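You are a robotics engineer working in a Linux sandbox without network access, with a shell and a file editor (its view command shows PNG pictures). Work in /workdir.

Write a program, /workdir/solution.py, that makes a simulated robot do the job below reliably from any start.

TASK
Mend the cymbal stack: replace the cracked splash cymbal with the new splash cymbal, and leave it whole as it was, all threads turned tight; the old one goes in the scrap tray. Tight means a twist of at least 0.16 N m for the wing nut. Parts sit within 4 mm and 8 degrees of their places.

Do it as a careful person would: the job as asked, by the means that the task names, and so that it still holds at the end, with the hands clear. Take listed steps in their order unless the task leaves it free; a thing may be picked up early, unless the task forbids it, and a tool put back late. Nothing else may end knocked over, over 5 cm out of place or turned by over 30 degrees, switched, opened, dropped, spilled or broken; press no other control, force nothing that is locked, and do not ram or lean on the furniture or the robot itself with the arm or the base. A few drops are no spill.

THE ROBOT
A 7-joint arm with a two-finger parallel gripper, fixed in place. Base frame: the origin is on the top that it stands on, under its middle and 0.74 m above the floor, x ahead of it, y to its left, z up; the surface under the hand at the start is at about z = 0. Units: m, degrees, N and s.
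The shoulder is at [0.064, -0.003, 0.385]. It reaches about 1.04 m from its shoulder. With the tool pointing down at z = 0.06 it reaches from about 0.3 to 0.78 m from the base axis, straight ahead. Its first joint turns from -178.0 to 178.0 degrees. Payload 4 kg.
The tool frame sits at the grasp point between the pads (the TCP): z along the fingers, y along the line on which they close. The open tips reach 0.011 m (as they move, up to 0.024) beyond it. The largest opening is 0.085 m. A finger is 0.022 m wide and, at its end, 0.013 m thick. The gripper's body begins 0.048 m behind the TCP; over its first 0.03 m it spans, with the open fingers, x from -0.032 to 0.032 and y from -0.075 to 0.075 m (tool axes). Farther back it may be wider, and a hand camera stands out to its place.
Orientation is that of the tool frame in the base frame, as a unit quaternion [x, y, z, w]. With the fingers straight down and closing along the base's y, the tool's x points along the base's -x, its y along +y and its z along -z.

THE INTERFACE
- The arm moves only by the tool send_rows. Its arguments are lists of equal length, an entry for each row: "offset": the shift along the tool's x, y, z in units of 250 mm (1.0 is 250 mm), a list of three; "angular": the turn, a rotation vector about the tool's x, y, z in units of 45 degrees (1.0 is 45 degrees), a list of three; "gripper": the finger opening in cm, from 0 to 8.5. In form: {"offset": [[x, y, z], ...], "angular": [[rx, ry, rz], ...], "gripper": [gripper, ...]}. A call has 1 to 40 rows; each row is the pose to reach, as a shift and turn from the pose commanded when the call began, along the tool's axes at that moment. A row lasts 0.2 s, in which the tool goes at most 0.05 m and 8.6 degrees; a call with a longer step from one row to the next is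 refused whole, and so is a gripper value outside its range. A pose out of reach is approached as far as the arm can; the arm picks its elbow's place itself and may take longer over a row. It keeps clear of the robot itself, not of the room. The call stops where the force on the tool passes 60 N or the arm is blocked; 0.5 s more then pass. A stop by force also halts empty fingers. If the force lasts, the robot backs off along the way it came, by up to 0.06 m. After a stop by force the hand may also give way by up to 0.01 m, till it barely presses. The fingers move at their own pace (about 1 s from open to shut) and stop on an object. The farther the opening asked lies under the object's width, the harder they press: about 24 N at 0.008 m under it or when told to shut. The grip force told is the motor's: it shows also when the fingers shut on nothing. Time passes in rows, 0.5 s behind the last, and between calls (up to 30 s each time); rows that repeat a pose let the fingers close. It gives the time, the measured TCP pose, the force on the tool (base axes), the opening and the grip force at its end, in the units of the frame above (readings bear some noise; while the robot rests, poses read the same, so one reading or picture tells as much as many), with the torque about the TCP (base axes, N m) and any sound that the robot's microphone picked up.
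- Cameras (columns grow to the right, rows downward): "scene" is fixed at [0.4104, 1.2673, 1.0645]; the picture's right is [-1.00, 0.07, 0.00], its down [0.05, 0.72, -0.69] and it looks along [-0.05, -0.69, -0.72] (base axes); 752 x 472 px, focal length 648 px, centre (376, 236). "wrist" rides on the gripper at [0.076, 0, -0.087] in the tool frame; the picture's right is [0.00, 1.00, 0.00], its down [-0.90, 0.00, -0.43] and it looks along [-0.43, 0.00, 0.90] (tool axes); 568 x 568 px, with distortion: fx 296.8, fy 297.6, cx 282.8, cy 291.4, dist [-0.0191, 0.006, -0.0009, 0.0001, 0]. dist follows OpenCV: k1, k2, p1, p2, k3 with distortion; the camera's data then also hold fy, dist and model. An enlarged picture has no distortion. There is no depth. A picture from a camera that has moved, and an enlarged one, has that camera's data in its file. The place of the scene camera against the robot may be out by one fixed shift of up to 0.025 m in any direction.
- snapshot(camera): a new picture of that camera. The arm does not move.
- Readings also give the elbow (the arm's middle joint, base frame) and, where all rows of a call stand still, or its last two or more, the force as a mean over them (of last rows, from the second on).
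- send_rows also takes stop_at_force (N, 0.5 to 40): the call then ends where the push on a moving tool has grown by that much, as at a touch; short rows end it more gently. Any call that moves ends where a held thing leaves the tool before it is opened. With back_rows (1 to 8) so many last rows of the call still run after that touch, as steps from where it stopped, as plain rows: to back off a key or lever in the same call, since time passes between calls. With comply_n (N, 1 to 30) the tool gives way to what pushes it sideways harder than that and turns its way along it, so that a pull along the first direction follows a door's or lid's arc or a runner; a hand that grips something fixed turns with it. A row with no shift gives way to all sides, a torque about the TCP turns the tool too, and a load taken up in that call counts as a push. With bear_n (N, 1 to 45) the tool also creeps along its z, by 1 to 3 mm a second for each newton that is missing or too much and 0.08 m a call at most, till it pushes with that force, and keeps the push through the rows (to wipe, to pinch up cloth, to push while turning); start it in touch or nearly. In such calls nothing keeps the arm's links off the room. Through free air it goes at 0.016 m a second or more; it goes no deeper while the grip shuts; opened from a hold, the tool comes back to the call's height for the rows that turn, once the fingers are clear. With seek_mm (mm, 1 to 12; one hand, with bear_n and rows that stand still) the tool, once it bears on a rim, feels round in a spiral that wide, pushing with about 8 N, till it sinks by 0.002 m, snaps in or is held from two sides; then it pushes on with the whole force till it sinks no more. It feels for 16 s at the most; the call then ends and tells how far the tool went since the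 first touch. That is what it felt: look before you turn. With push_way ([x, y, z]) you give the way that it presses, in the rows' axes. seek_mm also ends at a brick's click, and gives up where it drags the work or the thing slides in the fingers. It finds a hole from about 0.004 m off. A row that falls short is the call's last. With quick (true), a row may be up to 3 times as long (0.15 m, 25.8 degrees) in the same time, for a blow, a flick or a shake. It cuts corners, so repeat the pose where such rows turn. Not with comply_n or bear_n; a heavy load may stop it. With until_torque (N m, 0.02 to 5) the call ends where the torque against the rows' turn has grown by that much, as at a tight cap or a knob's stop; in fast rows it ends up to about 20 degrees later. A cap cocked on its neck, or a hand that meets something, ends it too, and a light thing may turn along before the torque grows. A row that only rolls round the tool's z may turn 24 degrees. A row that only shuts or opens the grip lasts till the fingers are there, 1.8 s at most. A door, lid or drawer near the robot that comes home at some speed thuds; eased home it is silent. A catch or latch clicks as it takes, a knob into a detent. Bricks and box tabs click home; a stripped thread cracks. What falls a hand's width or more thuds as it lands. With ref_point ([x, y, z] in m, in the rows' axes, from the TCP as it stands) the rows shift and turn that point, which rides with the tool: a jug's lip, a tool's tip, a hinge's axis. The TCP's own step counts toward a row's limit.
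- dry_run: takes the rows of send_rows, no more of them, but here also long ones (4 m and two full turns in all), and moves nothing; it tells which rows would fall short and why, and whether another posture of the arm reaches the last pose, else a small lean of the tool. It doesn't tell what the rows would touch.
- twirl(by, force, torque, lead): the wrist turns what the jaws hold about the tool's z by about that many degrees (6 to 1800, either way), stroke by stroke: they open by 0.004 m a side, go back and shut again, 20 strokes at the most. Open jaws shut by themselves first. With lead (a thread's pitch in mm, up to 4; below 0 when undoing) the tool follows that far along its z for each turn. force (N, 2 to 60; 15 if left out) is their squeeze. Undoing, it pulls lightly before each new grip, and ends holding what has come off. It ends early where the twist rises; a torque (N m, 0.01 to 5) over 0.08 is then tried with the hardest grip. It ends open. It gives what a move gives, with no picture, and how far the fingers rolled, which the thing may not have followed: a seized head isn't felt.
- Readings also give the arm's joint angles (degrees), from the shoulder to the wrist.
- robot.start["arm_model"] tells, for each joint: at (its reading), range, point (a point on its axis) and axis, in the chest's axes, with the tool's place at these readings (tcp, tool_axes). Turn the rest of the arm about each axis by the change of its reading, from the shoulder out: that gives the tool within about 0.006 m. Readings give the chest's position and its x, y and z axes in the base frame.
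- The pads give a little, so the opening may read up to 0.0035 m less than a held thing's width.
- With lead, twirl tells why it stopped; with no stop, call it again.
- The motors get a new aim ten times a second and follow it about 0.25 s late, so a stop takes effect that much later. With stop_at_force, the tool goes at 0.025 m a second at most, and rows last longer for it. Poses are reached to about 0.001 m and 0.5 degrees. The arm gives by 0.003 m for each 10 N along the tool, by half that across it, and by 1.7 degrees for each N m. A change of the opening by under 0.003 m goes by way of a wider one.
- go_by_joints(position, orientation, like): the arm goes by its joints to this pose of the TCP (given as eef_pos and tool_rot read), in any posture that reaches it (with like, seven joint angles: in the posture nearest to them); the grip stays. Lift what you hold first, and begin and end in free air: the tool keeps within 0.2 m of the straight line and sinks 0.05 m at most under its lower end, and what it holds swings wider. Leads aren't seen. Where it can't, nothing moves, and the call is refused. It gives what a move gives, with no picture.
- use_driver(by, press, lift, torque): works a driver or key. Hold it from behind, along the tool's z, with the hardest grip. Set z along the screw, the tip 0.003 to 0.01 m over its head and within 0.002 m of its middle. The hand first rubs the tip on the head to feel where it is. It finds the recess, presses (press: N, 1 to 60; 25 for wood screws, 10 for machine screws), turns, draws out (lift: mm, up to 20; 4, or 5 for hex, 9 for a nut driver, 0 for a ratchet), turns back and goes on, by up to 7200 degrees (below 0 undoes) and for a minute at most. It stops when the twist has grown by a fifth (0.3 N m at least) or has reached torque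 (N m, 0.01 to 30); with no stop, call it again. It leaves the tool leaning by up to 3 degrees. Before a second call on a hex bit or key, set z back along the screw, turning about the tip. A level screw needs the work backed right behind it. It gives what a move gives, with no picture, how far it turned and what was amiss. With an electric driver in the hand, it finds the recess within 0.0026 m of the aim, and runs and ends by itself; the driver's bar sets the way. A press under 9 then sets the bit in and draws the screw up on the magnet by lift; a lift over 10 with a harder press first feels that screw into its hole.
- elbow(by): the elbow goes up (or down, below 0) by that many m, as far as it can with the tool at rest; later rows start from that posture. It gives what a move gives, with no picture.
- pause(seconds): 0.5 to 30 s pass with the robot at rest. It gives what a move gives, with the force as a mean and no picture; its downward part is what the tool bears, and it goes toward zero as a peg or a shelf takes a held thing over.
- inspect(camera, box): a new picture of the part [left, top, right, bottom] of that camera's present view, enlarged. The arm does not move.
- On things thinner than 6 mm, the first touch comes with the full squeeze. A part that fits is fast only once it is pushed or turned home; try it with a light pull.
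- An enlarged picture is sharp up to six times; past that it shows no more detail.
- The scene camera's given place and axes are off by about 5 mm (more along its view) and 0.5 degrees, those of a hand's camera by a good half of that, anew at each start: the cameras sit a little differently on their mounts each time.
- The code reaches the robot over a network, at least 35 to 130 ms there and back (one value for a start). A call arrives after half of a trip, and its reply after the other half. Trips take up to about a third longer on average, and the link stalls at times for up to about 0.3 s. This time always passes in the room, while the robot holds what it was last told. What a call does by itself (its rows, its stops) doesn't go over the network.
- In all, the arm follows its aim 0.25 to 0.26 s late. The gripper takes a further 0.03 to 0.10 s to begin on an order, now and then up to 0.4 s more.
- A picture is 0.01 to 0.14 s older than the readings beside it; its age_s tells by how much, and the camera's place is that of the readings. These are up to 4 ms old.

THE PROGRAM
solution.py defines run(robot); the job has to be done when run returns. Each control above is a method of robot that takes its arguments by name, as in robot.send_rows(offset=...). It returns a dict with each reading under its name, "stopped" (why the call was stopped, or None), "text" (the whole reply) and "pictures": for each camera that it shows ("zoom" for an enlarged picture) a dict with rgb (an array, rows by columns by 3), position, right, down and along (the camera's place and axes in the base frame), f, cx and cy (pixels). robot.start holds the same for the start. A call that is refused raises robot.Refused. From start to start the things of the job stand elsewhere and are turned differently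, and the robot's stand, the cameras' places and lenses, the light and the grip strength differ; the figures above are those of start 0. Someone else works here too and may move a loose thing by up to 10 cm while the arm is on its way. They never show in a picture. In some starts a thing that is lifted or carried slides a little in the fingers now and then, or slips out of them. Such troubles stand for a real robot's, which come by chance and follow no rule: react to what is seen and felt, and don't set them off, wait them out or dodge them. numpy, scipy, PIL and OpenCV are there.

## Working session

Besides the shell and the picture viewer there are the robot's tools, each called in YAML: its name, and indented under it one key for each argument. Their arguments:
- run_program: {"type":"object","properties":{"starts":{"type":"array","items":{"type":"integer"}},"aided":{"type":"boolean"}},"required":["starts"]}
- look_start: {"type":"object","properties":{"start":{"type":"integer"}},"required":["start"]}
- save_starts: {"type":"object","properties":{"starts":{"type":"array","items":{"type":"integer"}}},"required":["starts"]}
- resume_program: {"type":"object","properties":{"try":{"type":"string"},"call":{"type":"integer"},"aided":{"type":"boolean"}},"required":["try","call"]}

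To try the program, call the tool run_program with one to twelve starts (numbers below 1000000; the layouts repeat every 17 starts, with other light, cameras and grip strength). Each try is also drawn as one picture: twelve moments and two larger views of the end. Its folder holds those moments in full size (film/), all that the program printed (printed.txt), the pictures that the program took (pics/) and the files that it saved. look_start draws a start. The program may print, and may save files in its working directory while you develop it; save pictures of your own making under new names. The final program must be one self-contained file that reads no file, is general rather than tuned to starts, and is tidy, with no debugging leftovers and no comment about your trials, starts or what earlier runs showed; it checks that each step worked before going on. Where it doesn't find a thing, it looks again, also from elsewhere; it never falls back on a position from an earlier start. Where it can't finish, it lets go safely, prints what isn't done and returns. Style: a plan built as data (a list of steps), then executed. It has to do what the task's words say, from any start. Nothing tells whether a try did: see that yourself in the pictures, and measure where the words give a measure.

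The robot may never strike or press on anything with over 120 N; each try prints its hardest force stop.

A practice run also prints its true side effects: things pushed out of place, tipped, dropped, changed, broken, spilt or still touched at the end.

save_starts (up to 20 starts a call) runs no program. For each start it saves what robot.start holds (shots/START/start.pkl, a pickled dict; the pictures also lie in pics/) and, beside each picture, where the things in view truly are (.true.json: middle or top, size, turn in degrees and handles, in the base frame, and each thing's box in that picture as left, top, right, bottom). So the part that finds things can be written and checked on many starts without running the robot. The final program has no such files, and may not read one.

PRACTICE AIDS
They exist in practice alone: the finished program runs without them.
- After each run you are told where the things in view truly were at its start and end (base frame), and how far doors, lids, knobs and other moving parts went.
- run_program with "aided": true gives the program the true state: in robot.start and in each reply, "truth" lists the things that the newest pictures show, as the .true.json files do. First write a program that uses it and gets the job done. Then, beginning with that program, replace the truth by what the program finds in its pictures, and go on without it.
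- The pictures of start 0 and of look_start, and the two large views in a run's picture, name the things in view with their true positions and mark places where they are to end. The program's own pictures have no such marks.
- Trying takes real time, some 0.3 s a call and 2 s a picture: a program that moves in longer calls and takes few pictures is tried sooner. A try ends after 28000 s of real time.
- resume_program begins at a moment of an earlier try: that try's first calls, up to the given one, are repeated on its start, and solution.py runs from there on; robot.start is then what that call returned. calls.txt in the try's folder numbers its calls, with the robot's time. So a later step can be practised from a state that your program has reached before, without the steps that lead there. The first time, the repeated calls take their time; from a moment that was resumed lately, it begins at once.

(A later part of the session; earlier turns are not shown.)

```bash
cd /workdir && wc -l src/*.py dev/probe.py && cat src/a_head.py src/b_motion.py
```

```text
   91 src/a_head.py
  293 src/b_motion.py
  173 src/c_view.py
  157 src/d_find.py
  141 src/e_parts.py
  474 src/f_job.py
   53 dev/probe.py
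 1382 total
"""Mend the cymbal stack: swap the cracked splash for the new one and screw the stack up again.

The nut and the felt are handled from above.  The cymbals are wider than the jaws, so they are
pinched by the rim with the hand on its side; the top felt rides along in the cup of the chime.
Units: m, degrees, N, N m.  Heights of parts are given above the table.
"""
import dataclasses
import itertools
import math
from dataclasses import dataclass

import cv2
import numpy as np
from scipy import ndimage
from scipy.optimize import least_squares
from scipy.spatial.transform import Rotation

UP = np.array([0.0, 0.0, 1.0])

# The parts.
SPLASH_RADIUS, SPLASH_HEIGHT, BELL_RADIUS = 0.076, 0.017, 0.021
CHIME_RADIUS, CHIME_HEIGHT, CHIME_FOOT = 0.054, 0.020, 0.0205
FELT_RADIUS, FELT_HEIGHT, FELT_BORE = 0.019, 0.012, 0.00525
HUB_RADIUS, HUB_HEIGHT, NUT_BORE = 0.010, 0.016, 0.0043
WING_RADIUS, WING_THICKNESS, NUT_HEIGHT = 0.025, 0.0044, 0.023
SHEET = 0.0015
TRAY_HALF, TRAY_FLOOR, TRAY_RIM = 0.098, 0.004, 0.026
CHART_HEIGHT = 0.28

# The heights at which their bores begin, and the rod.
HOLDER_SEAT, SPLASH_SEAT, FELT_SEAT, CHIME_SEAT, NUT_SEAT = 0.0805, 0.1075, 0.109, 0.121, 0.136
HOLDER_TOP, THREAD_TOP, ROD_TOP = 0.091, 0.144, 0.150
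THREAD_PITCH = 0.00125
TIGHT = 0.16

# The robot: its hand in tool axes, and its own stand in the base frame.
TIP_REACH = 0.0235
HAND_SPHERES = np.array([
    [0, 0, -0.115, 0.044], [0, 0, -0.075, 0.038], [0, 0.05, -0.055, 0.022], [0, -0.05, -0.055, 0.022],
    [0, 0.038, -0.012, 0.016], [0, -0.038, -0.012, 0.016], [0, 0, 0.008, 0.018],
    [0.08, 0, -0.098, 0.03], [-0.06, 0, -0.11, 0.03], [0.05, 0.02, -0.165, 0.032], [0.05, -0.02, -0.165, 0.032]])
PLATFORM = np.array([[-0.09, -0.11, 0.068], [0.12, 0.218, 0.102]])
POSTS = [(np.array([-0.058, 0.169]), 0.035, 0.07, 2.0), (np.array([-0.058, 0.169]), 0.085, 0.6, 2.0),
         (np.array([0.064, 0.0]), 0.05, 0.07, 0.15), (np.zeros(2), 0.11, -1.0, 0.07)]


class Trouble(Exception):
    """A step did not work out."""


class Slipped(Trouble):
    """The part is no longer in the fingers."""


# ----------------------------------------------------------------------------------------------
# Geometry

def ahead(heading):
    return np.array([math.cos(math.radians(heading)), math.sin(math.radians(heading)), 0.0])


def heading_of(vector):
    return math.degrees(math.atan2(vector[1], vector[0]))


def at(place, z):
    return np.array([place[0], place[1], z])


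def apart(a, b):
    return math.hypot(a[0] - b[0], a[1] - b[1])


def turn(vector):
    return Rotation.from_rotvec(vector, degrees=True).as_matrix()


def facing(heading, pitch=90.0, side=1):
    """Tool axes with the fingers pitched down along a heading, closing in that upright plane."""
    cos, sin = math.cos(math.radians(pitch)), math.sin(math.radians(pitch))
    z = ahead(heading) * cos - UP * sin
    y = side * (ahead(heading) * sin + UP * cos)
    return np.column_stack([np.cross(y, z), y, z])


def outside(*gaps):
    """Signed distance to a prism, from the signed distances along its separate directions."""
    gaps = np.stack(np.broadcast_arrays(*gaps))
    return np.linalg.norm(np.maximum(gaps, 0), axis=0) + np.minimum(gaps.max(0), 0)


# ----------------------------------------------------------------------------------------------
# Kinematics and planning

class Chain:
    """The arm's kinematics, for many postures at once."""

    def __init__(self, start):
        model, chest = start["arm_model"], np.array(start["chest position"])
        self.zero = np.array(model["at"])
        self.limits = np.array(model["range"])
        self.points = np.array(model["point"]) + chest
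        self.hinges = np.array(model["axis"]) / np.linalg.norm(model["axis"], axis=1)[:, None]
        self.tcp = np.array(model["tcp"]) + chest
        self.axes = np.array(model["tool_axes"]).T
        joints, _, tcp, axes = (value[0] for value in self.frames(np.zeros((1, 7))))
        self.shoulder, self.upright = at(joints[0], joints[1, 2]), axes
        self.upper, self.fore, self.hand = np.diff([joints[1, 2], joints[3, 2], joints[5, 2], tcp[2]])

    def frames(self, q):
        """Joint points, joint axes, TCP and tool axes of each posture."""
        rot, shift = np.tile(np.eye(3), (len(q), 1, 1)), np.zeros((len(q), 3))
        joints, hinges = [], []
        for i in range(7):
            joints.append(rot @ self.points[i] + shift)
            hinges.append(rot @ self.hinges[i])
            rot = rot @ turn((q[:, i] - self.zero[i])[:, None] * self.hinges[i])
            shift = joints[-1] - rot @ self.points[i]
        return np.stack(joints, 1), np.stack(hinges, 1), rot @ self.tcp + shift, rot @ self.axes

    def follow(self, q, places, axes, rounds=4):
        """The nearest postures that reach the poses, and by how much they miss."""
        for _ in range(rounds):
            joints, hinges, tcp, tool = self.frames(q)
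            twist = Rotation.from_matrix(axes @ tool.transpose(0, 2, 1)).as_rotvec()
            miss = np.hstack([places - tcp, 0.3 * twist])
            jac = np.concatenate([np.cross(hinges, tcp[:, None] - joints), 0.3 * hinges], axis=2)
            pull = np.linalg.solve(jac.transpose(0, 2, 1) @ jac + 1e-4 * np.eye(6), miss[..., None])
            q = q + np.clip(np.degrees(jac @ pull)[..., 0], -25, 25)
        return q, np.linalg.norm(miss, axis=1)

    def postures(self, places, axes, swivels):
        """Elbow-up postures for the poses, with the elbow swung aside by the given angles."""
        line = places - self.hand * axes[:, :, 2] - self.shoulder
        span = np.linalg.norm(line, axis=1)
        line /= span[:, None]
        span = np.clip(span, 0.15, self.upper + self.fore - 0.005)
        lift = np.arccos((self.upper ** 2 + span ** 2 - self.fore ** 2) / (2 * self.upper * span))
        bend = 180 - np.degrees(np.arccos((self.upper ** 2 + self.fore ** 2 - span ** 2) / (2 * self.upper * self.fore)))
        hinge = np.cross(UP, line)
        hinge = Rotation.from_rotvec(line * np.radians(swivels)[:, None]).apply(hinge / np.linalg.norm(hinge, axis=1)[:, None])
        upper = Rotation.from_rotvec(-hinge * lift[:, None]).apply(line)
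        arm = np.stack([np.cross(hinge, upper), hinge, upper], axis=2)
        wrist = (arm @ turn(bend[:, None] * np.array([0, 1.0, 0]))).transpose(0, 2, 1) @ axes @ self.upright.T
        q = np.column_stack([self.euler(arm) * [1, 1, -1], bend, self.euler(wrist) * [-1, 1, -1]])
        return self.follow(q, places, axes)

    @staticmethod
    def euler(m):
        return np.degrees(np.column_stack([np.arctan2(m[:, 1, 2], m[:, 0, 2]), np.arccos(np.clip(m[:, 2, 2], -1, 1)),
                                           np.arctan2(m[:, 2, 1], -m[:, 2, 0])]))

    def slack(self, q):
        """Degrees left to the nearest joint limit."""
        return np.minimum(q - self.limits[:, 0], self.limits[:, 1] - q).min(axis=1)

    def spheres(self, q, load):
        """Centres and radii of spheres round the links, then round the hand and its load."""
        joints, _, tcp, tool = self.frames(q)
        links = [(1, 3, 0.056, (0.25, 0.45, 0.65, 0.82, 1)), (3, 5, 0.05, (0.2, 0.4, 0.6, 0.8, 1)), (5, 6, 0.045, (0.3, 0.6, 0.9))]
        centres = [joints[:, a] + k * (joints[:, b] - joints[:, a]) for a, b, _, ks in links for k in ks]
        radii = [radius for _, _, radius, ks in links for _ in ks]
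        hand = np.vstack([HAND_SPHERES, load])
        centres = np.concatenate([np.stack(centres, 1), tcp[:, None] + hand[:, :3] @ tool.transpose(0, 2, 1)], axis=1)
        return centres, np.r_[radii, hand[:, 3]], len(radii)


class Room:
    """What the arm must keep clear of, and where the table is free."""

    CELL = 0.005

    def __init__(self):
        self.things = {}
        self.tray = None
        self.cells = self.table_margin = self.tall_distance = self.unseen = None

    def chart(self, cells, table, floor, tall):
        """Takes in a map of bare table, open floor and tall things."""
        self.cells = cells
        self.table_margin = ndimage.distance_transform_edt(table) * self.CELL
        self.tall_distance = ndimage.distance_transform_edt(~tall) * self.CELL if tall.any() else np.ones(tall.shape)
        self.unseen = ndimage.uniform_filter((~table & ~floor).astype(float), 15)

    def note(self, name, place, radius, top):
        self.things[name] = (np.array(place[:2]), radius, -1.0, top)

    def lookup(self, grid, points):
        cells = (points[..., :2] - self.cells[0, 0]) / self.CELL
        return ndimage.map_coordinates(grid, [cells[..., 1], cells[..., 0]], order=1, mode="nearest")

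    def off_tray(self, points):
        centre, heading = self.tray
        local = np.abs((points[..., :2] - centre) @ turn(UP * heading)[:2, :2]) - TRAY_HALF
        return outside(local[..., 0], local[..., 1])

    def distance(self, points, ignore=()):
        """Distance from each point to the nearest obstacle other than the table."""
        z = points[..., 2]
        gaps = [outside(*np.moveaxis(np.abs(points - PLATFORM.mean(0)) - np.ptp(PLATFORM, axis=0) / 2, -1, 0))]
        for centre, radius, foot, top in POSTS + [thing for name, thing in self.things.items() if name not in ignore]:
            gaps.append(outside(np.linalg.norm(points[..., :2] - centre, axis=-1) - radius, np.maximum(foot - z, z - top)))
        if self.tray is not None and "tray" not in ignore:
            gaps.append(outside(self.off_tray(points), z - TRAY_RIM))
        if self.tall_distance is not None:
            gaps.append(outside(self.lookup(self.tall_distance, points), z - CHART_HEIGHT))
        return np.min(gaps, axis=0)


@dataclass
class Station:
    """One way to do a bit of work: the poses that the hand passes, the first one in free air."""
    poses: list
    way: object = None
    cost: float = 0.0
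    posture: np.ndarray = None


class Planner:
    """Chooses among stations and finds joint paths between them."""

    SWIVELS = (0, -12, 12, -25, 25, -40, 40)

    def __init__(self, chain, room):
        self.chain, self.room = chain, room
        self.load = np.zeros((0, 4))

    def clearance(self, q, ignore=None):
        """Least gap of each posture; at work (ignore given) the hand may be at the table and the ignored things."""
        centres, radii, links = self.chain.spheres(q, self.load)
        gaps = np.minimum(self.room.distance(centres), centres[..., 2]) - radii
        if ignore is not None:
            gaps[:, links:] = self.room.distance(centres[:, links:], ignore) - radii[links:]
        return gaps.min(axis=1)

    def rank(self, stations, now, ignore=()):
        """The stations that the arm can work at, each with its best posture, the best first."""
        count = len(self.SWIVELS)
        places = np.repeat([[pose[0] for pose in station.poses] for station in stations], count, axis=0)
        axes = np.repeat([[pose[1] for pose in station.poses] for station in stations], count, axis=0)
        swivels = np.tile(self.SWIVELS, len(stations))
        first, miss = self.chain.postures(places[:, 0], axes[:, 0], swivels)
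        q, gap, slack, wrist = first, self.clearance(first), self.chain.slack(first), np.abs(first[:, 5])
        for i in range(1, places.shape[1]):
            swing = Rotation.from_matrix(axes[:, i] @ axes[:, i - 1].transpose(0, 2, 1)).as_rotvec(degrees=True)
            for k in (0.5, 1.0):
                place = places[:, i - 1] + k * (places[:, i] - places[:, i - 1])
                q, off = self.chain.follow(q, place, turn(k * swing) @ axes[:, i - 1])
                miss, gap = np.maximum(miss, off), np.minimum(gap, self.clearance(q, ignore))
                slack, wrist = np.minimum(slack, self.chain.slack(q)), np.minimum(wrist, np.abs(q[:, 5]))
        cost = (np.repeat([station.cost for station in stations], count) + (np.maximum(0.045 - gap, 0) / 0.02) ** 2
                + (np.maximum(18 - slack, 0) / 10) ** 2 + (np.maximum(25 - wrist, 0) / 12) ** 2
                + (swivels / 35) ** 2 + np.abs(first - now).max(axis=1) / 300)
        if self.room.unseen is not None:
            wrists = places - self.chain.hand * axes[..., 2]
            cost += 2 * (self.room.lookup(self.room.unseen, wrists) * (wrists[..., 2] < 0.3)).max(axis=1)
        cost[(miss > 0.002) | (gap < 0) | (slack < 3)] = np.inf
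        ranked = []
        for i, station in enumerate(stations):
            best = i * count + np.argmin(cost[i * count:(i + 1) * count])
            if np.isfinite(cost[best]):
                ranked.append(Station(station.poses, station.way, cost[best], first[best]))
        return sorted(ranked, key=lambda station: station.cost)

    def path(self, start, goal, level=None):
        """Postures that lead from one to the other in the clear; a tool direction given as level stays near upright."""
        ends = np.array([start, goal])
        need = min(0.02, self.clearance(ends).min() - 0.004)
        _, _, places, axes = self.chain.frames(ends)

        def fit(route):
            q = np.vstack([np.linspace(a, b, int(np.abs(a - b).max() / 2) + 2) for a, b in zip(route, route[1:])])
            tipped = level is not None and (self.chain.frames(q)[3] @ level)[:, 2].min() < math.cos(math.radians(28))
            return not tipped and self.chain.slack(np.array(route[1:])).min() > 1 and self.clearance(q).min() >= need

        routes = [[start, goal]]
        for height in (0.26, 0.32, 0.38, 0.44):
            raised = np.column_stack([places[:, :2], np.maximum(places[:, 2], height)])
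            a, b = self.chain.follow(ends, raised, axes, rounds=8)[0]
            routes += [[start, a, goal], [start, b, goal], [start, a, b, goal]]
        scatter = np.random.default_rng(0).normal(size=(150, 7)) * np.linspace(5, 30, 150)[:, None]
        routes += [[start, via, goal] for via in ends.mean(0) + scatter]
        return next((route[1:] for route in routes if fit(route)), None)


# ----------------------------------------------------------------------------------------------
# Moving

class Arm:
    """Moves in the base frame; place and axes are what was commanded, tcp and tool what is measured."""

    def __init__(self, robot, planner):
        self.robot, self.planner = robot, planner
        self.read(robot.start)
        self.place, self.axes = self.tcp, self.tool
        self.opening = 0.0 if self.squeeze > 5 else min(self.gap, 0.085)

    def read(self, reply):
        self.tcp, self.tool = np.array(reply["eef_pos"]), Rotation.from_quat(reply["tool_rot"]).as_matrix()
        self.force, self.torque = np.array(reply.get("mean force", reply["ft_force"])), np.array(reply["torque"])
        self.gap, self.squeeze = reply["finger_gap"], reply["gripper_force"]
        self.joints = np.array(reply["joint angles"])
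        return reply

    def finish(self, reply, place, axes):
        """Takes in the reply to a move; True where the move ran to its end."""
        self.read(reply)
        why = reply["stopped"] or ""
        short = "out of reach" in reply["text"]
        self.place, self.axes = (self.tcp, self.tool) if why or short else (place, axes)
        if "left the tool" in why:
            raise Slipped("the part left the fingers")
        if why and "asked" not in why:
            raise Trouble(why)
        if short and np.linalg.norm(place - self.tcp) > 0.004 and not why:
            raise Trouble("a pose was out of reach")
        return not why

    def send(self, rows, **options):
        """Runs rows of (place, axes, opening)."""
        for i in range(0, len(rows), 40):
            batch = rows[i:i + 40]
            reply = self.robot.send_rows(
                offset=[(self.axes.T @ (place - self.place) / 0.25).tolist() for place, _, _ in batch],
                angular=[(Rotation.from_matrix(self.axes.T @ axes).as_rotvec(degrees=True) / 45).tolist() for _, axes, _ in batch],
                gripper=[100 * float(opening) for _, _, opening in batch], **options)
            self.opening = batch[-1][2]
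            if not self.finish(reply, *batch[-1][:2]):
                return False
        return True

    def line(self, place, axes=None, opening=None, step=0.03, angle=8.0):
        """Rows from the commanded pose straight to another."""
        axes = self.axes if axes is None else axes
        opening = self.opening if opening is None else opening
        swing = Rotation.from_matrix(self.axes.T @ axes).as_rotvec(degrees=True)
        count = max(1, math.ceil(max(np.linalg.norm(place - self.place) / step, np.linalg.norm(swing) / angle)))
        return [(self.place + k * (place - self.place), self.axes @ turn(k * swing), opening)
                for k in np.arange(1, count + 1) / count]

    def move(self, place, axes=None, opening=None, step=0.03, angle=8.0, rest=0, **options):
        rows = self.line(place, axes, opening, step, angle)
        return self.send(rows + rows[-1:] * rest, **options)

    def shift(self, by, **options):
        return self.move(self.place + by, **options)

    def grip(self, opening):
        self.move(self.place, opening=opening, rest=1)

    def settle(self, target, point=np.zeros(3), within=0.0005, tries=5):
        """Works the play out of the joints until a point that rides with the tool is at the target."""
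        for _ in range(tries):
            miss = target - self.tcp - self.tool @ point
            if np.linalg.norm(miss * [1, 1, 0.5]) < within:
                break
            self.shift(miss * (1.0 if np.linalg.norm(miss) > 0.003 else 0.65))

    def go(self, stations, ignore=(), level=None):
        """Goes to the first pose of the best station that it finds a way to, and returns that station."""
        for station in self.planner.rank(stations, self.joints, ignore)[:6]:
            route = self.planner.path(self.joints, station.posture, level)
            if route is not None:
                self.travel(route, station.poses[0])
                return station
        raise Trouble("no clear way for the arm")

    def travel(self, route, pose):
        legs, last = [], self.joints
        for posture in route:
            count = math.ceil((np.abs(posture - last) / [45, 45, 60, 45, 90, 60, 360]).max() + 1e-6)
            legs += list(np.linspace(last, posture, count + 1)[1:])
            last = posture
        _, _, places, axes = self.planner.chain.frames(np.array(legs))
        places[-1], axes[-1] = pose
        for posture, place, tool in zip(legs, places, axes):
            try:
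                reply = self.robot.go_by_joints(position=place.tolist(), like=posture.tolist(),
                                                orientation=Rotation.from_matrix(tool).as_quat().tolist())
                self.finish(reply, place, tool)
            except self.robot.Refused:
                self.move(place, tool)
```

```bash
cd /workdir && cat src/c_view.py src/d_find.py
```

```text
# ----------------------------------------------------------------------------------------------
# Pictures

def camera_pose(picture):
    axes = np.column_stack([picture[key] for key in ("right", "down", "along")])
    return np.array(picture["position"], float), Rotation.from_matrix(axes).as_matrix()


class View:
    """A picture with its camera, which rides on a mount (place, axes) on the pose (tcp, tool)."""

    def __init__(self, picture, mount, tcp=np.zeros(3), tool=np.eye(3)):
        self.rgb = np.asarray(picture["rgb"], np.float32)
        self.focal = np.array([picture["f"], picture.get("fy", picture["f"])], float)
        self.centre = np.array([picture["cx"], picture["cy"]], float)
        self.warp = np.array(picture.get("dist", np.zeros(5)), float)
        self.clear = np.pad(np.ones(np.subtract(self.rgb.shape[:2], 4), np.uint8), 2)
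        self.tcp, self.tool = tcp, tool
        self.remount(mount)

    def remount(self, mount):
        self.place, self.axes = self.tcp + self.tool @ mount[0], self.tool @ mount[1]

    def project(self, points):
        local = (points - self.place) @ self.axes
        x, y = (np.clip(local[..., i] / np.maximum(local[..., 2], 1e-3), -2, 2) for i in (0, 1))
        k1, k2, p1, p2, k3 = self.warp
        r2 = x * x + y * y
        radial = 1 + r2 * (k1 + r2 * (k2 + r2 * k3))
        bent = [x * radial + 2 * p1 * x * y + p2 * (r2 + 2 * x * x), y * radial + p1 * (r2 + 2 * y * y) + 2 * p2 * x * y]
        return np.stack(bent, axis=-1) * self.focal + self.centre

    def scale(self, points):
        """Pixels per metre at the points."""
        return self.focal[0] / np.maximum((points - self.place) @ self.axes[:, 2], 0.01)

    def hit(self, pixel, z):
        """Where the ray through a pixel meets a level plane."""
        flat = cv2.undistortPoints(np.array([[(pixel - self.centre) / self.focal]]), np.eye(3), self.warp)[0, 0]
        ray = self.axes @ np.r_[flat, 1.0]
        return self.place + ray * (z - self.place[2]) / ray[2]

    def hide(self, points):
        """Leaves out what a convex body covers."""
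        cv2.fillConvexPoly(self.clear, cv2.convexHull(np.round(self.project(points)).astype(np.int32)), 0)

    def hide_hand(self, gap, margin=0.0015):
        """Leaves out the palm, and the pad, heel and link of each finger."""
        half, tip = gap / 2, TIP_REACH - 0.013 * (gap / 0.085) ** 3
        bodies = [[(0.036, 0.0, 0.1, -0.064), (0.036, 0.0, 0.1, -0.08)],
                  [(0.011, half, half + 0.008, tip), (0.011, half, half + 0.014, tip - 0.04)],
                  [(0.0135, half, half + 0.04, tip - 0.034), (0.0135, half + 0.03 + 0.3 * half, 0.1, -0.07)],
                  [(0.0195, half, half + 0.02, tip - 0.04), (0.0195, 0.004 + 0.25 * half, 0.035 + half, -0.075)]]
        for side, body in itertools.product((1, -1), bodies):
            corners = [(sign * (x + margin), side * y, z + margin) for x, inner, outer, z in body
                       for sign in (1, -1) for y in (inner - margin, outer + margin)]
            self.hide(self.tcp + np.array(corners) @ self.tool.T)

    def sample(self, pixels, image=None):
        """Colours at a table of pixels, and whether each is in plain view."""
        u, v = pixels[..., 0].astype(np.float32), pixels[..., 1].astype(np.float32)
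        colours = cv2.remap(self.rgb if image is None else image, u, v, cv2.INTER_LINEAR, borderMode=cv2.BORDER_REPLICATE)
        return colours, cv2.remap(self.clear, u, v, cv2.INTER_NEAREST) > 0

    def overhead(self, cells, z):
        """The picture as seen from straight above, true to scale at that height."""
        return self.sample(self.project(np.dstack([cells, np.full(cells.shape[:2], z)])))

    def edges(self, outline, reach):
        """The strongest edge across each point of a closed outline, within reach: pixel, normal and strength."""
        pixels, scale = self.project(outline), self.scale(outline)
        along = np.roll(pixels, -1, axis=0) - np.roll(pixels, 1, axis=0)
        along /= np.linalg.norm(along, axis=1)[:, None] + 1e-9
        normals = along[:, ::-1] * [1, -1]
        normals *= np.sign(((pixels - pixels.mean(0)) * normals).sum())
        span = max(reach * np.median(scale), 2.0)
        steps = np.arange(-span - 2, span + 2.1, 0.5)
        probes = pixels[:, None] + steps[:, None] * normals[:, None]
        strips = [self.sample(probes + k * along[:, None]) for k in (-1.5, 0, 1.5)]
        colours = ndimage.gaussian_filter1d(np.mean([strip[0] for strip in strips], axis=0), 1.6, axis=1, order=1)
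        slope = 2 * np.linalg.norm(colours, axis=2) * strips[1][1]
        peaks = (slope[:, 1:-1] >= slope[:, :-2]) & (slope[:, 1:-1] > slope[:, 2:]) & (np.abs(steps[1:-1]) <= span)
        rating = np.sqrt(slope[:, 1:-1]) * peaks * (1 - 0.4 * (steps[1:-1] / (span + 2)) ** 2)
        rows, best = np.arange(len(pixels)), rating.argmax(axis=1) + 1
        before, peak, after = (slope[rows, best + k] for k in (-1, 0, 1))
        offset = steps[best] + 0.25 * (after - before) / np.maximum(2 * peak - before - after, 1e-6) * (rating.max(axis=1) > 0)
        strength = peak * (rating.max(axis=1) > 0) * (before * after > 0)
        return pixels + offset[:, None] * normals, normals, strength, strips[1][1][:, len(steps) // 2]


def grid(centre, half, cell):
    steps = np.arange(-half, half + cell / 2, cell)
    return np.dstack(np.meshgrid(centre[0] + steps, centre[1] + steps))


def circle(centre, radius, axes=np.eye(3), count=120):
    angles = np.linspace(0, 2 * np.pi, count, endpoint=False)
    return centre + radius * np.column_stack([np.cos(angles), np.sin(angles)]) @ axes[:, :2].T


def tint(colours):
    """Hue in degrees (red is 0), saturation and brightness."""
    hsv = cv2.cvtColor(np.ascontiguousarray(colours, np.float32) / 255, cv2.COLOR_RGB2HSV)
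    return (hsv[..., 0] + 90) % 360 - 90, hsv[..., 1], hsv[..., 2]


def painted(colours, paint):
    """Where the colours are those of a paint: a range of hue, and a least saturation."""
    hue, saturation, brightness = tint(colours)
    return (hue > paint[0]) & (hue < paint[1]) & (saturation > paint[2]) & (brightness > 0.1)


def grain(colours, clear):
    """The direction across the edge in each cell, as a doubled angle; its size is near 1 on a plain edge."""
    down, right = np.gradient(cv2.GaussianBlur(np.sqrt(colours), (0, 0), 0.8), axis=(0, 1))
    slope = right + 1j * down
    return (slope ** 2).sum(2) / ((np.abs(slope) ** 2).sum(2) + 0.25 ** 2) * clear


def offsets(reach, cell):
    return grid((0, 0), (math.ceil(reach / cell) + 1) * cell, cell) @ [1, 1j]


def band(distance, low, high, cell):
    return np.clip(np.minimum(distance - low, high - distance) / cell + 0.5, 0, 1)


def ring_pattern(radius, cell):
    spots = offsets(radius + cell, cell)
    return band(np.abs(spots), radius - cell, radius + cell, cell) * np.exp(2j * np.angle(spots))


def wing_pattern(heading, cell):
    way = np.exp(1j * math.radians(heading))
    spots = offsets(WING_RADIUS, cell) / way
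    return (-way ** 2 * band(np.abs(spots.real), HUB_RADIUS + 0.002, WING_RADIUS - 0.001, cell)
            * band(np.abs(spots.imag), WING_THICKNESS / 2 - cell, WING_THICKNESS / 2 + cell, cell))


def match(field, pattern):
    """For each cell, how well the pattern round it agrees with the field (1 is fully)."""
    pattern = pattern / np.abs(pattern).sum()
    return sum(cv2.filter2D(part(field).astype(np.float32), -1, part(pattern).astype(np.float32), borderType=cv2.BORDER_CONSTANT)
               for part in (np.real, np.imag))


def fit_outlines(outlines, guess, spread, reaches, noise=0.0003):
    """Fits outlines to the edges in their pictures.

    outlines(values) lists (view, points, swell); guess and spread tell what is known of the values beforehand.
    Gives the values, their uncertainty, and for each outline the share of it that lies on an edge.
    """
    values = np.array(guess, float)
    for reach in reaches:
        found = [view.edges(points, reach) for view, points, _ in outlines(values)]

        def gaps(trial):
            return [((view.project(points) - pixels) * normals).sum(1) / view.scale(points) + swell
                    for (view, points, swell), (pixels, normals, _, _) in zip(outlines(trial), found)]

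        weights = np.concatenate([np.clip((strength - 1.5) / 6, 0, 1) for _, _, strength, _ in found])
        width = max(reach / 4, noise)
        for _ in range(4):
            miss = np.concatenate(gaps(values))
            jac = np.column_stack([np.concatenate(gaps(values + 0.01 * step)) - miss for step in np.diag(spread)]) / 0.01
            trust = weights / (1 + (miss / width) ** 2) ** 2 / (3 * width) ** 2
            information = jac.T @ (jac * trust[:, None]) + np.eye(len(values))
            values = values - spread * np.linalg.solve(information, jac.T @ (trust * miss) + (values - guess) / spread)
    shares = [((np.abs(gap) < 2 * noise) & (strength > 3) & seen).sum() / max(seen.sum(), 0.3 * len(seen))
              for gap, (_, _, strength, seen) in zip(gaps(values), found)]
    return values, spread * np.sqrt(np.diag(np.linalg.inv(information))), shares


# ----------------------------------------------------------------------------------------------
# Finding things

RED, GOLD, BRONZE, BLUE = (-25, 14, 0.28), (28, 62, 0.5), (15, 45, 0.3), (205, 245, 0.35)


@dataclass
class Sighting:
    place: np.ndarray
    score: float
    heading: float = 0.0


@dataclass(frozen=True)
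class Round:
    """A round thing seen from above: its edges (radius, height), and a ring (inner, outer, height) of its paint."""
    rims: tuple
    cell: float
    paint: tuple = None
    patch: tuple = None

    def scores(self, view, cells, base):
        """For each cell, how likely the thing stands there at that height, and how it would be turned."""
        score = np.mean([match(grain(*view.overhead(cells, base + z)), ring_pattern(radius, self.cell))
                         for radius, z in self.rims], axis=0)
        if self.paint:
            inner, outer, z = self.patch
            colours, clear = view.overhead(cells, base + z)
            share = match(painted(colours, self.paint) & clear, band(np.abs(offsets(outer, self.cell)), inner, outer, self.cell))
            score *= np.clip(0.3 + share / 0.4, 0, 1)
        return score, np.zeros_like(score)

    def spot(self, view, near, half, base=0.0, taken=()):
        """The best place for the thing within a square, away from the taken (place, radius)."""
        cells = grid(near, half + max(self.rims[0][0], WING_RADIUS), self.cell)
        score, heading = self.scores(view, cells, base)
        score[np.abs(cells - near[:2]).max(axis=2) > half] = 0
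        for place, radius in taken:
            score[np.linalg.norm(cells - place[:2], axis=2) < radius] = 0
        best = np.unravel_index(score.argmax(), score.shape)
        return Sighting(at(cells[best], base), float(score[best]), float(heading[best]))

    def refine(self, view, place):
        """The place to a fraction of a millimetre."""
        def outlines(values):
            return [(view, circle(at(values, place[2] + z), radius), values[2]) for radius, z in self.rims]
        values = fit_outlines(outlines, [*place[:2], 0], np.array([0.003, 0.003, 0.0003]), (0.002, 0.0012, 0.0008))[0]
        return at(values, place[2])


class Winged(Round):
    """A round thing with two wings."""

    def scores(self, view, cells, base):
        field = grain(*view.overhead(cells, base + NUT_HEIGHT - 0.002))
        headings = np.arange(0, 180, 6)
        wings = np.array([match(field, wing_pattern(heading, self.cell)) for heading in headings])
        return 0.6 * super().scores(view, cells, base)[0] + 0.4 * wings.max(axis=0), headings[wings.argmax(axis=0)]


SPLASH_RIM = 2 * SHEET - SPLASH_HEIGHT
NEW_LOOK = Round(((SPLASH_RADIUS, SPLASH_RIM),), 0.002, GOLD, (0.025, 0.07, -0.01))
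OLD_LOOK = Round(((SPLASH_RADIUS, SPLASH_RIM),), 0.002, BRONZE, (0.025, 0.07, -0.01))
FELT_LOOK = Round(((FELT_RADIUS, FELT_HEIGHT), (FELT_BORE, FELT_HEIGHT)), 0.001, RED, (0.007, 0.017, FELT_HEIGHT))
CHIME_LOOK = Round(((CHIME_RADIUS, CHIME_HEIGHT),), 0.001)
NUT_LOOK = Winged(((HUB_RADIUS, HUB_HEIGHT), (NUT_BORE, HUB_HEIGHT)), 0.0007)
STACK_LOOK = Round(((CHIME_RADIUS, CHIME_SEAT + CHIME_HEIGHT), (SPLASH_RADIUS, SPLASH_SEAT + SPLASH_RIM)), 0.002,
                   RED, (0.011, 0.02, NUT_SEAT))


def calibrate(views, mount, place):
    """The hand camera's mount and the axis of the stack, from pictures of the stack taken all round it."""
    def shifted(values):
        return mount[0] + values[:3], turn(values[3:6]) @ mount[1]

    def outlines(values):
        for view in views:
            view.remount(shifted(values))
        return [(view, circle(at(values[6 + 3 * i:], z), radius), values[8 + 3 * i])
                for view in views for i, (radius, z) in enumerate(STACK_LOOK.rims)]

    guess = np.r_[np.zeros(6), place[:2], 0, place[:2], 0]
    spread = np.r_[[0.0035] * 3, [0.35] * 3, [0.005, 0.005, 0.0002] * 2]
    values, _, shares = fit_outlines(outlines, guess, spread, (0.008, 0.004, 0.002, 0.001, 0.0006), 0.00015)
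    return shifted(values), at((values[6:8] + values[9:11]) / 2, 0.0), np.mean(shares)


def disc(radius):
    return cv2.getStructuringElement(cv2.MORPH_ELLIPSE, (2 * radius + 1,) * 2)


def reshaped(mask, operation, radius):
    return cv2.morphologyEx(mask.astype(np.uint8), operation, disc(radius)) > 0


def regions(mask, least):
    labels, count = ndimage.label(mask)
    return [labels == i + 1 for i in np.flatnonzero(np.bincount(labels.ravel(), minlength=count + 1)[1:] >= least)]


def map_table(views, stack):
    """Cells round the stack, and for each: bare table, open floor, or covered by the printed chart that stands there."""
    cells = grid(stack, 0.75, Room.CELL)
    around = np.abs(np.linalg.norm(cells - stack[:2], axis=2) - 0.14) < 0.04
    table, floor, chart = np.zeros((3, *around.shape), bool)
    for view in views:
        colours, clear = view.overhead(cells, 0.0)
        tone = np.log(cv2.GaussianBlur(colours, (0, 0), 0.7) + 6)
        shades = np.dstack([tone[..., :2] - tone[..., 1:], tone[..., 1]])
        sample = shades[around & clear][::5]
        if len(sample) < 100:
            continue
        alike = np.linalg.norm(sample[:, None, :2] - sample[:, :2], axis=2) < 0.04
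        shades -= np.median(sample[alike[alike.sum(1).argmax()]], axis=0)
        warmth, slope = shades[..., :2].sum(2), np.hypot(*np.gradient(shades[..., 2]))
        plain = clear & (np.linalg.norm(shades[..., :2], axis=2) < 0.1) & (slope < 0.07)
        for region in regions(reshaped(plain, cv2.MORPH_OPEN, 1), 100):
            if (region & around).sum() > 40:
                table |= region
        floor |= reshaped(clear & (warmth > 0.4), cv2.MORPH_OPEN, 2)
        pale = clear & (warmth > 0.1) & (warmth < 0.42) & (shades[..., 2] > -0.15)
        for region in regions(reshaped(pale, cv2.MORPH_OPEN, 1), 200):
            board = ndimage.binary_fill_holes(reshaped(region, cv2.MORPH_CLOSE, 3))
            inside = reshaped(board, cv2.MORPH_ERODE, 3)
            if inside.sum() > 300 and (slope[inside] > 0.1).mean() > 0.1:
                chart |= board
    chart = reshaped(chart, cv2.MORPH_CLOSE, 14) & ~reshaped(table, cv2.MORPH_OPEN, 6)
    return cells, table & ~chart, floor, chart


def spot_tray(views, near, half=0.6):
    """The middle and heading of the tray, and the share of it that is seen blue."""
    cell = 0.003
    cells = grid(near, half, cell)
    blue, other = np.zeros((2, *cells.shape[:2]), bool)
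    for view in views:
        colours, clear = view.overhead(cells, TRAY_RIM)
        paint = painted(colours, BLUE)
        blue |= clear & paint
        other |= clear & ~paint & ~behind_platform(view, np.dstack([cells, np.full(cells.shape[:2], TRAY_RIM)]))
    evidence = np.where(blue & ~other, 1, np.where(other & ~blue, -1, 0)).astype(np.float32)
    best = (0.0, np.array(near[:2]), 0.0)
    for heading in range(0, 90, 3):
        spots = offsets(1.45 * TRAY_HALF, cell) * np.exp(-1j * math.radians(heading))
        score = match(evidence, 1.0 * (np.maximum(np.abs(spots.real), np.abs(spots.imag)) < TRAY_HALF))
        if score.max() > best[0]:
            best = (float(score.max()), cells[score > score.max() - 0.004].mean(0), heading)
    return Sighting(at(best[1], 0.0), best[0], best[2])


def behind_platform(view, points):
    """Where the robot's own platform is in the line of sight."""
    k = (PLATFORM[1, 2] - points[..., 2:]) / (view.place[2] - points[..., 2:])
    crossing = (points + k * (view.place - points))[..., :2]
    return ((crossing > PLATFORM[0, :2] - 0.015) & (crossing < PLATFORM[1, :2] + 0.015)).all(axis=-1)
```

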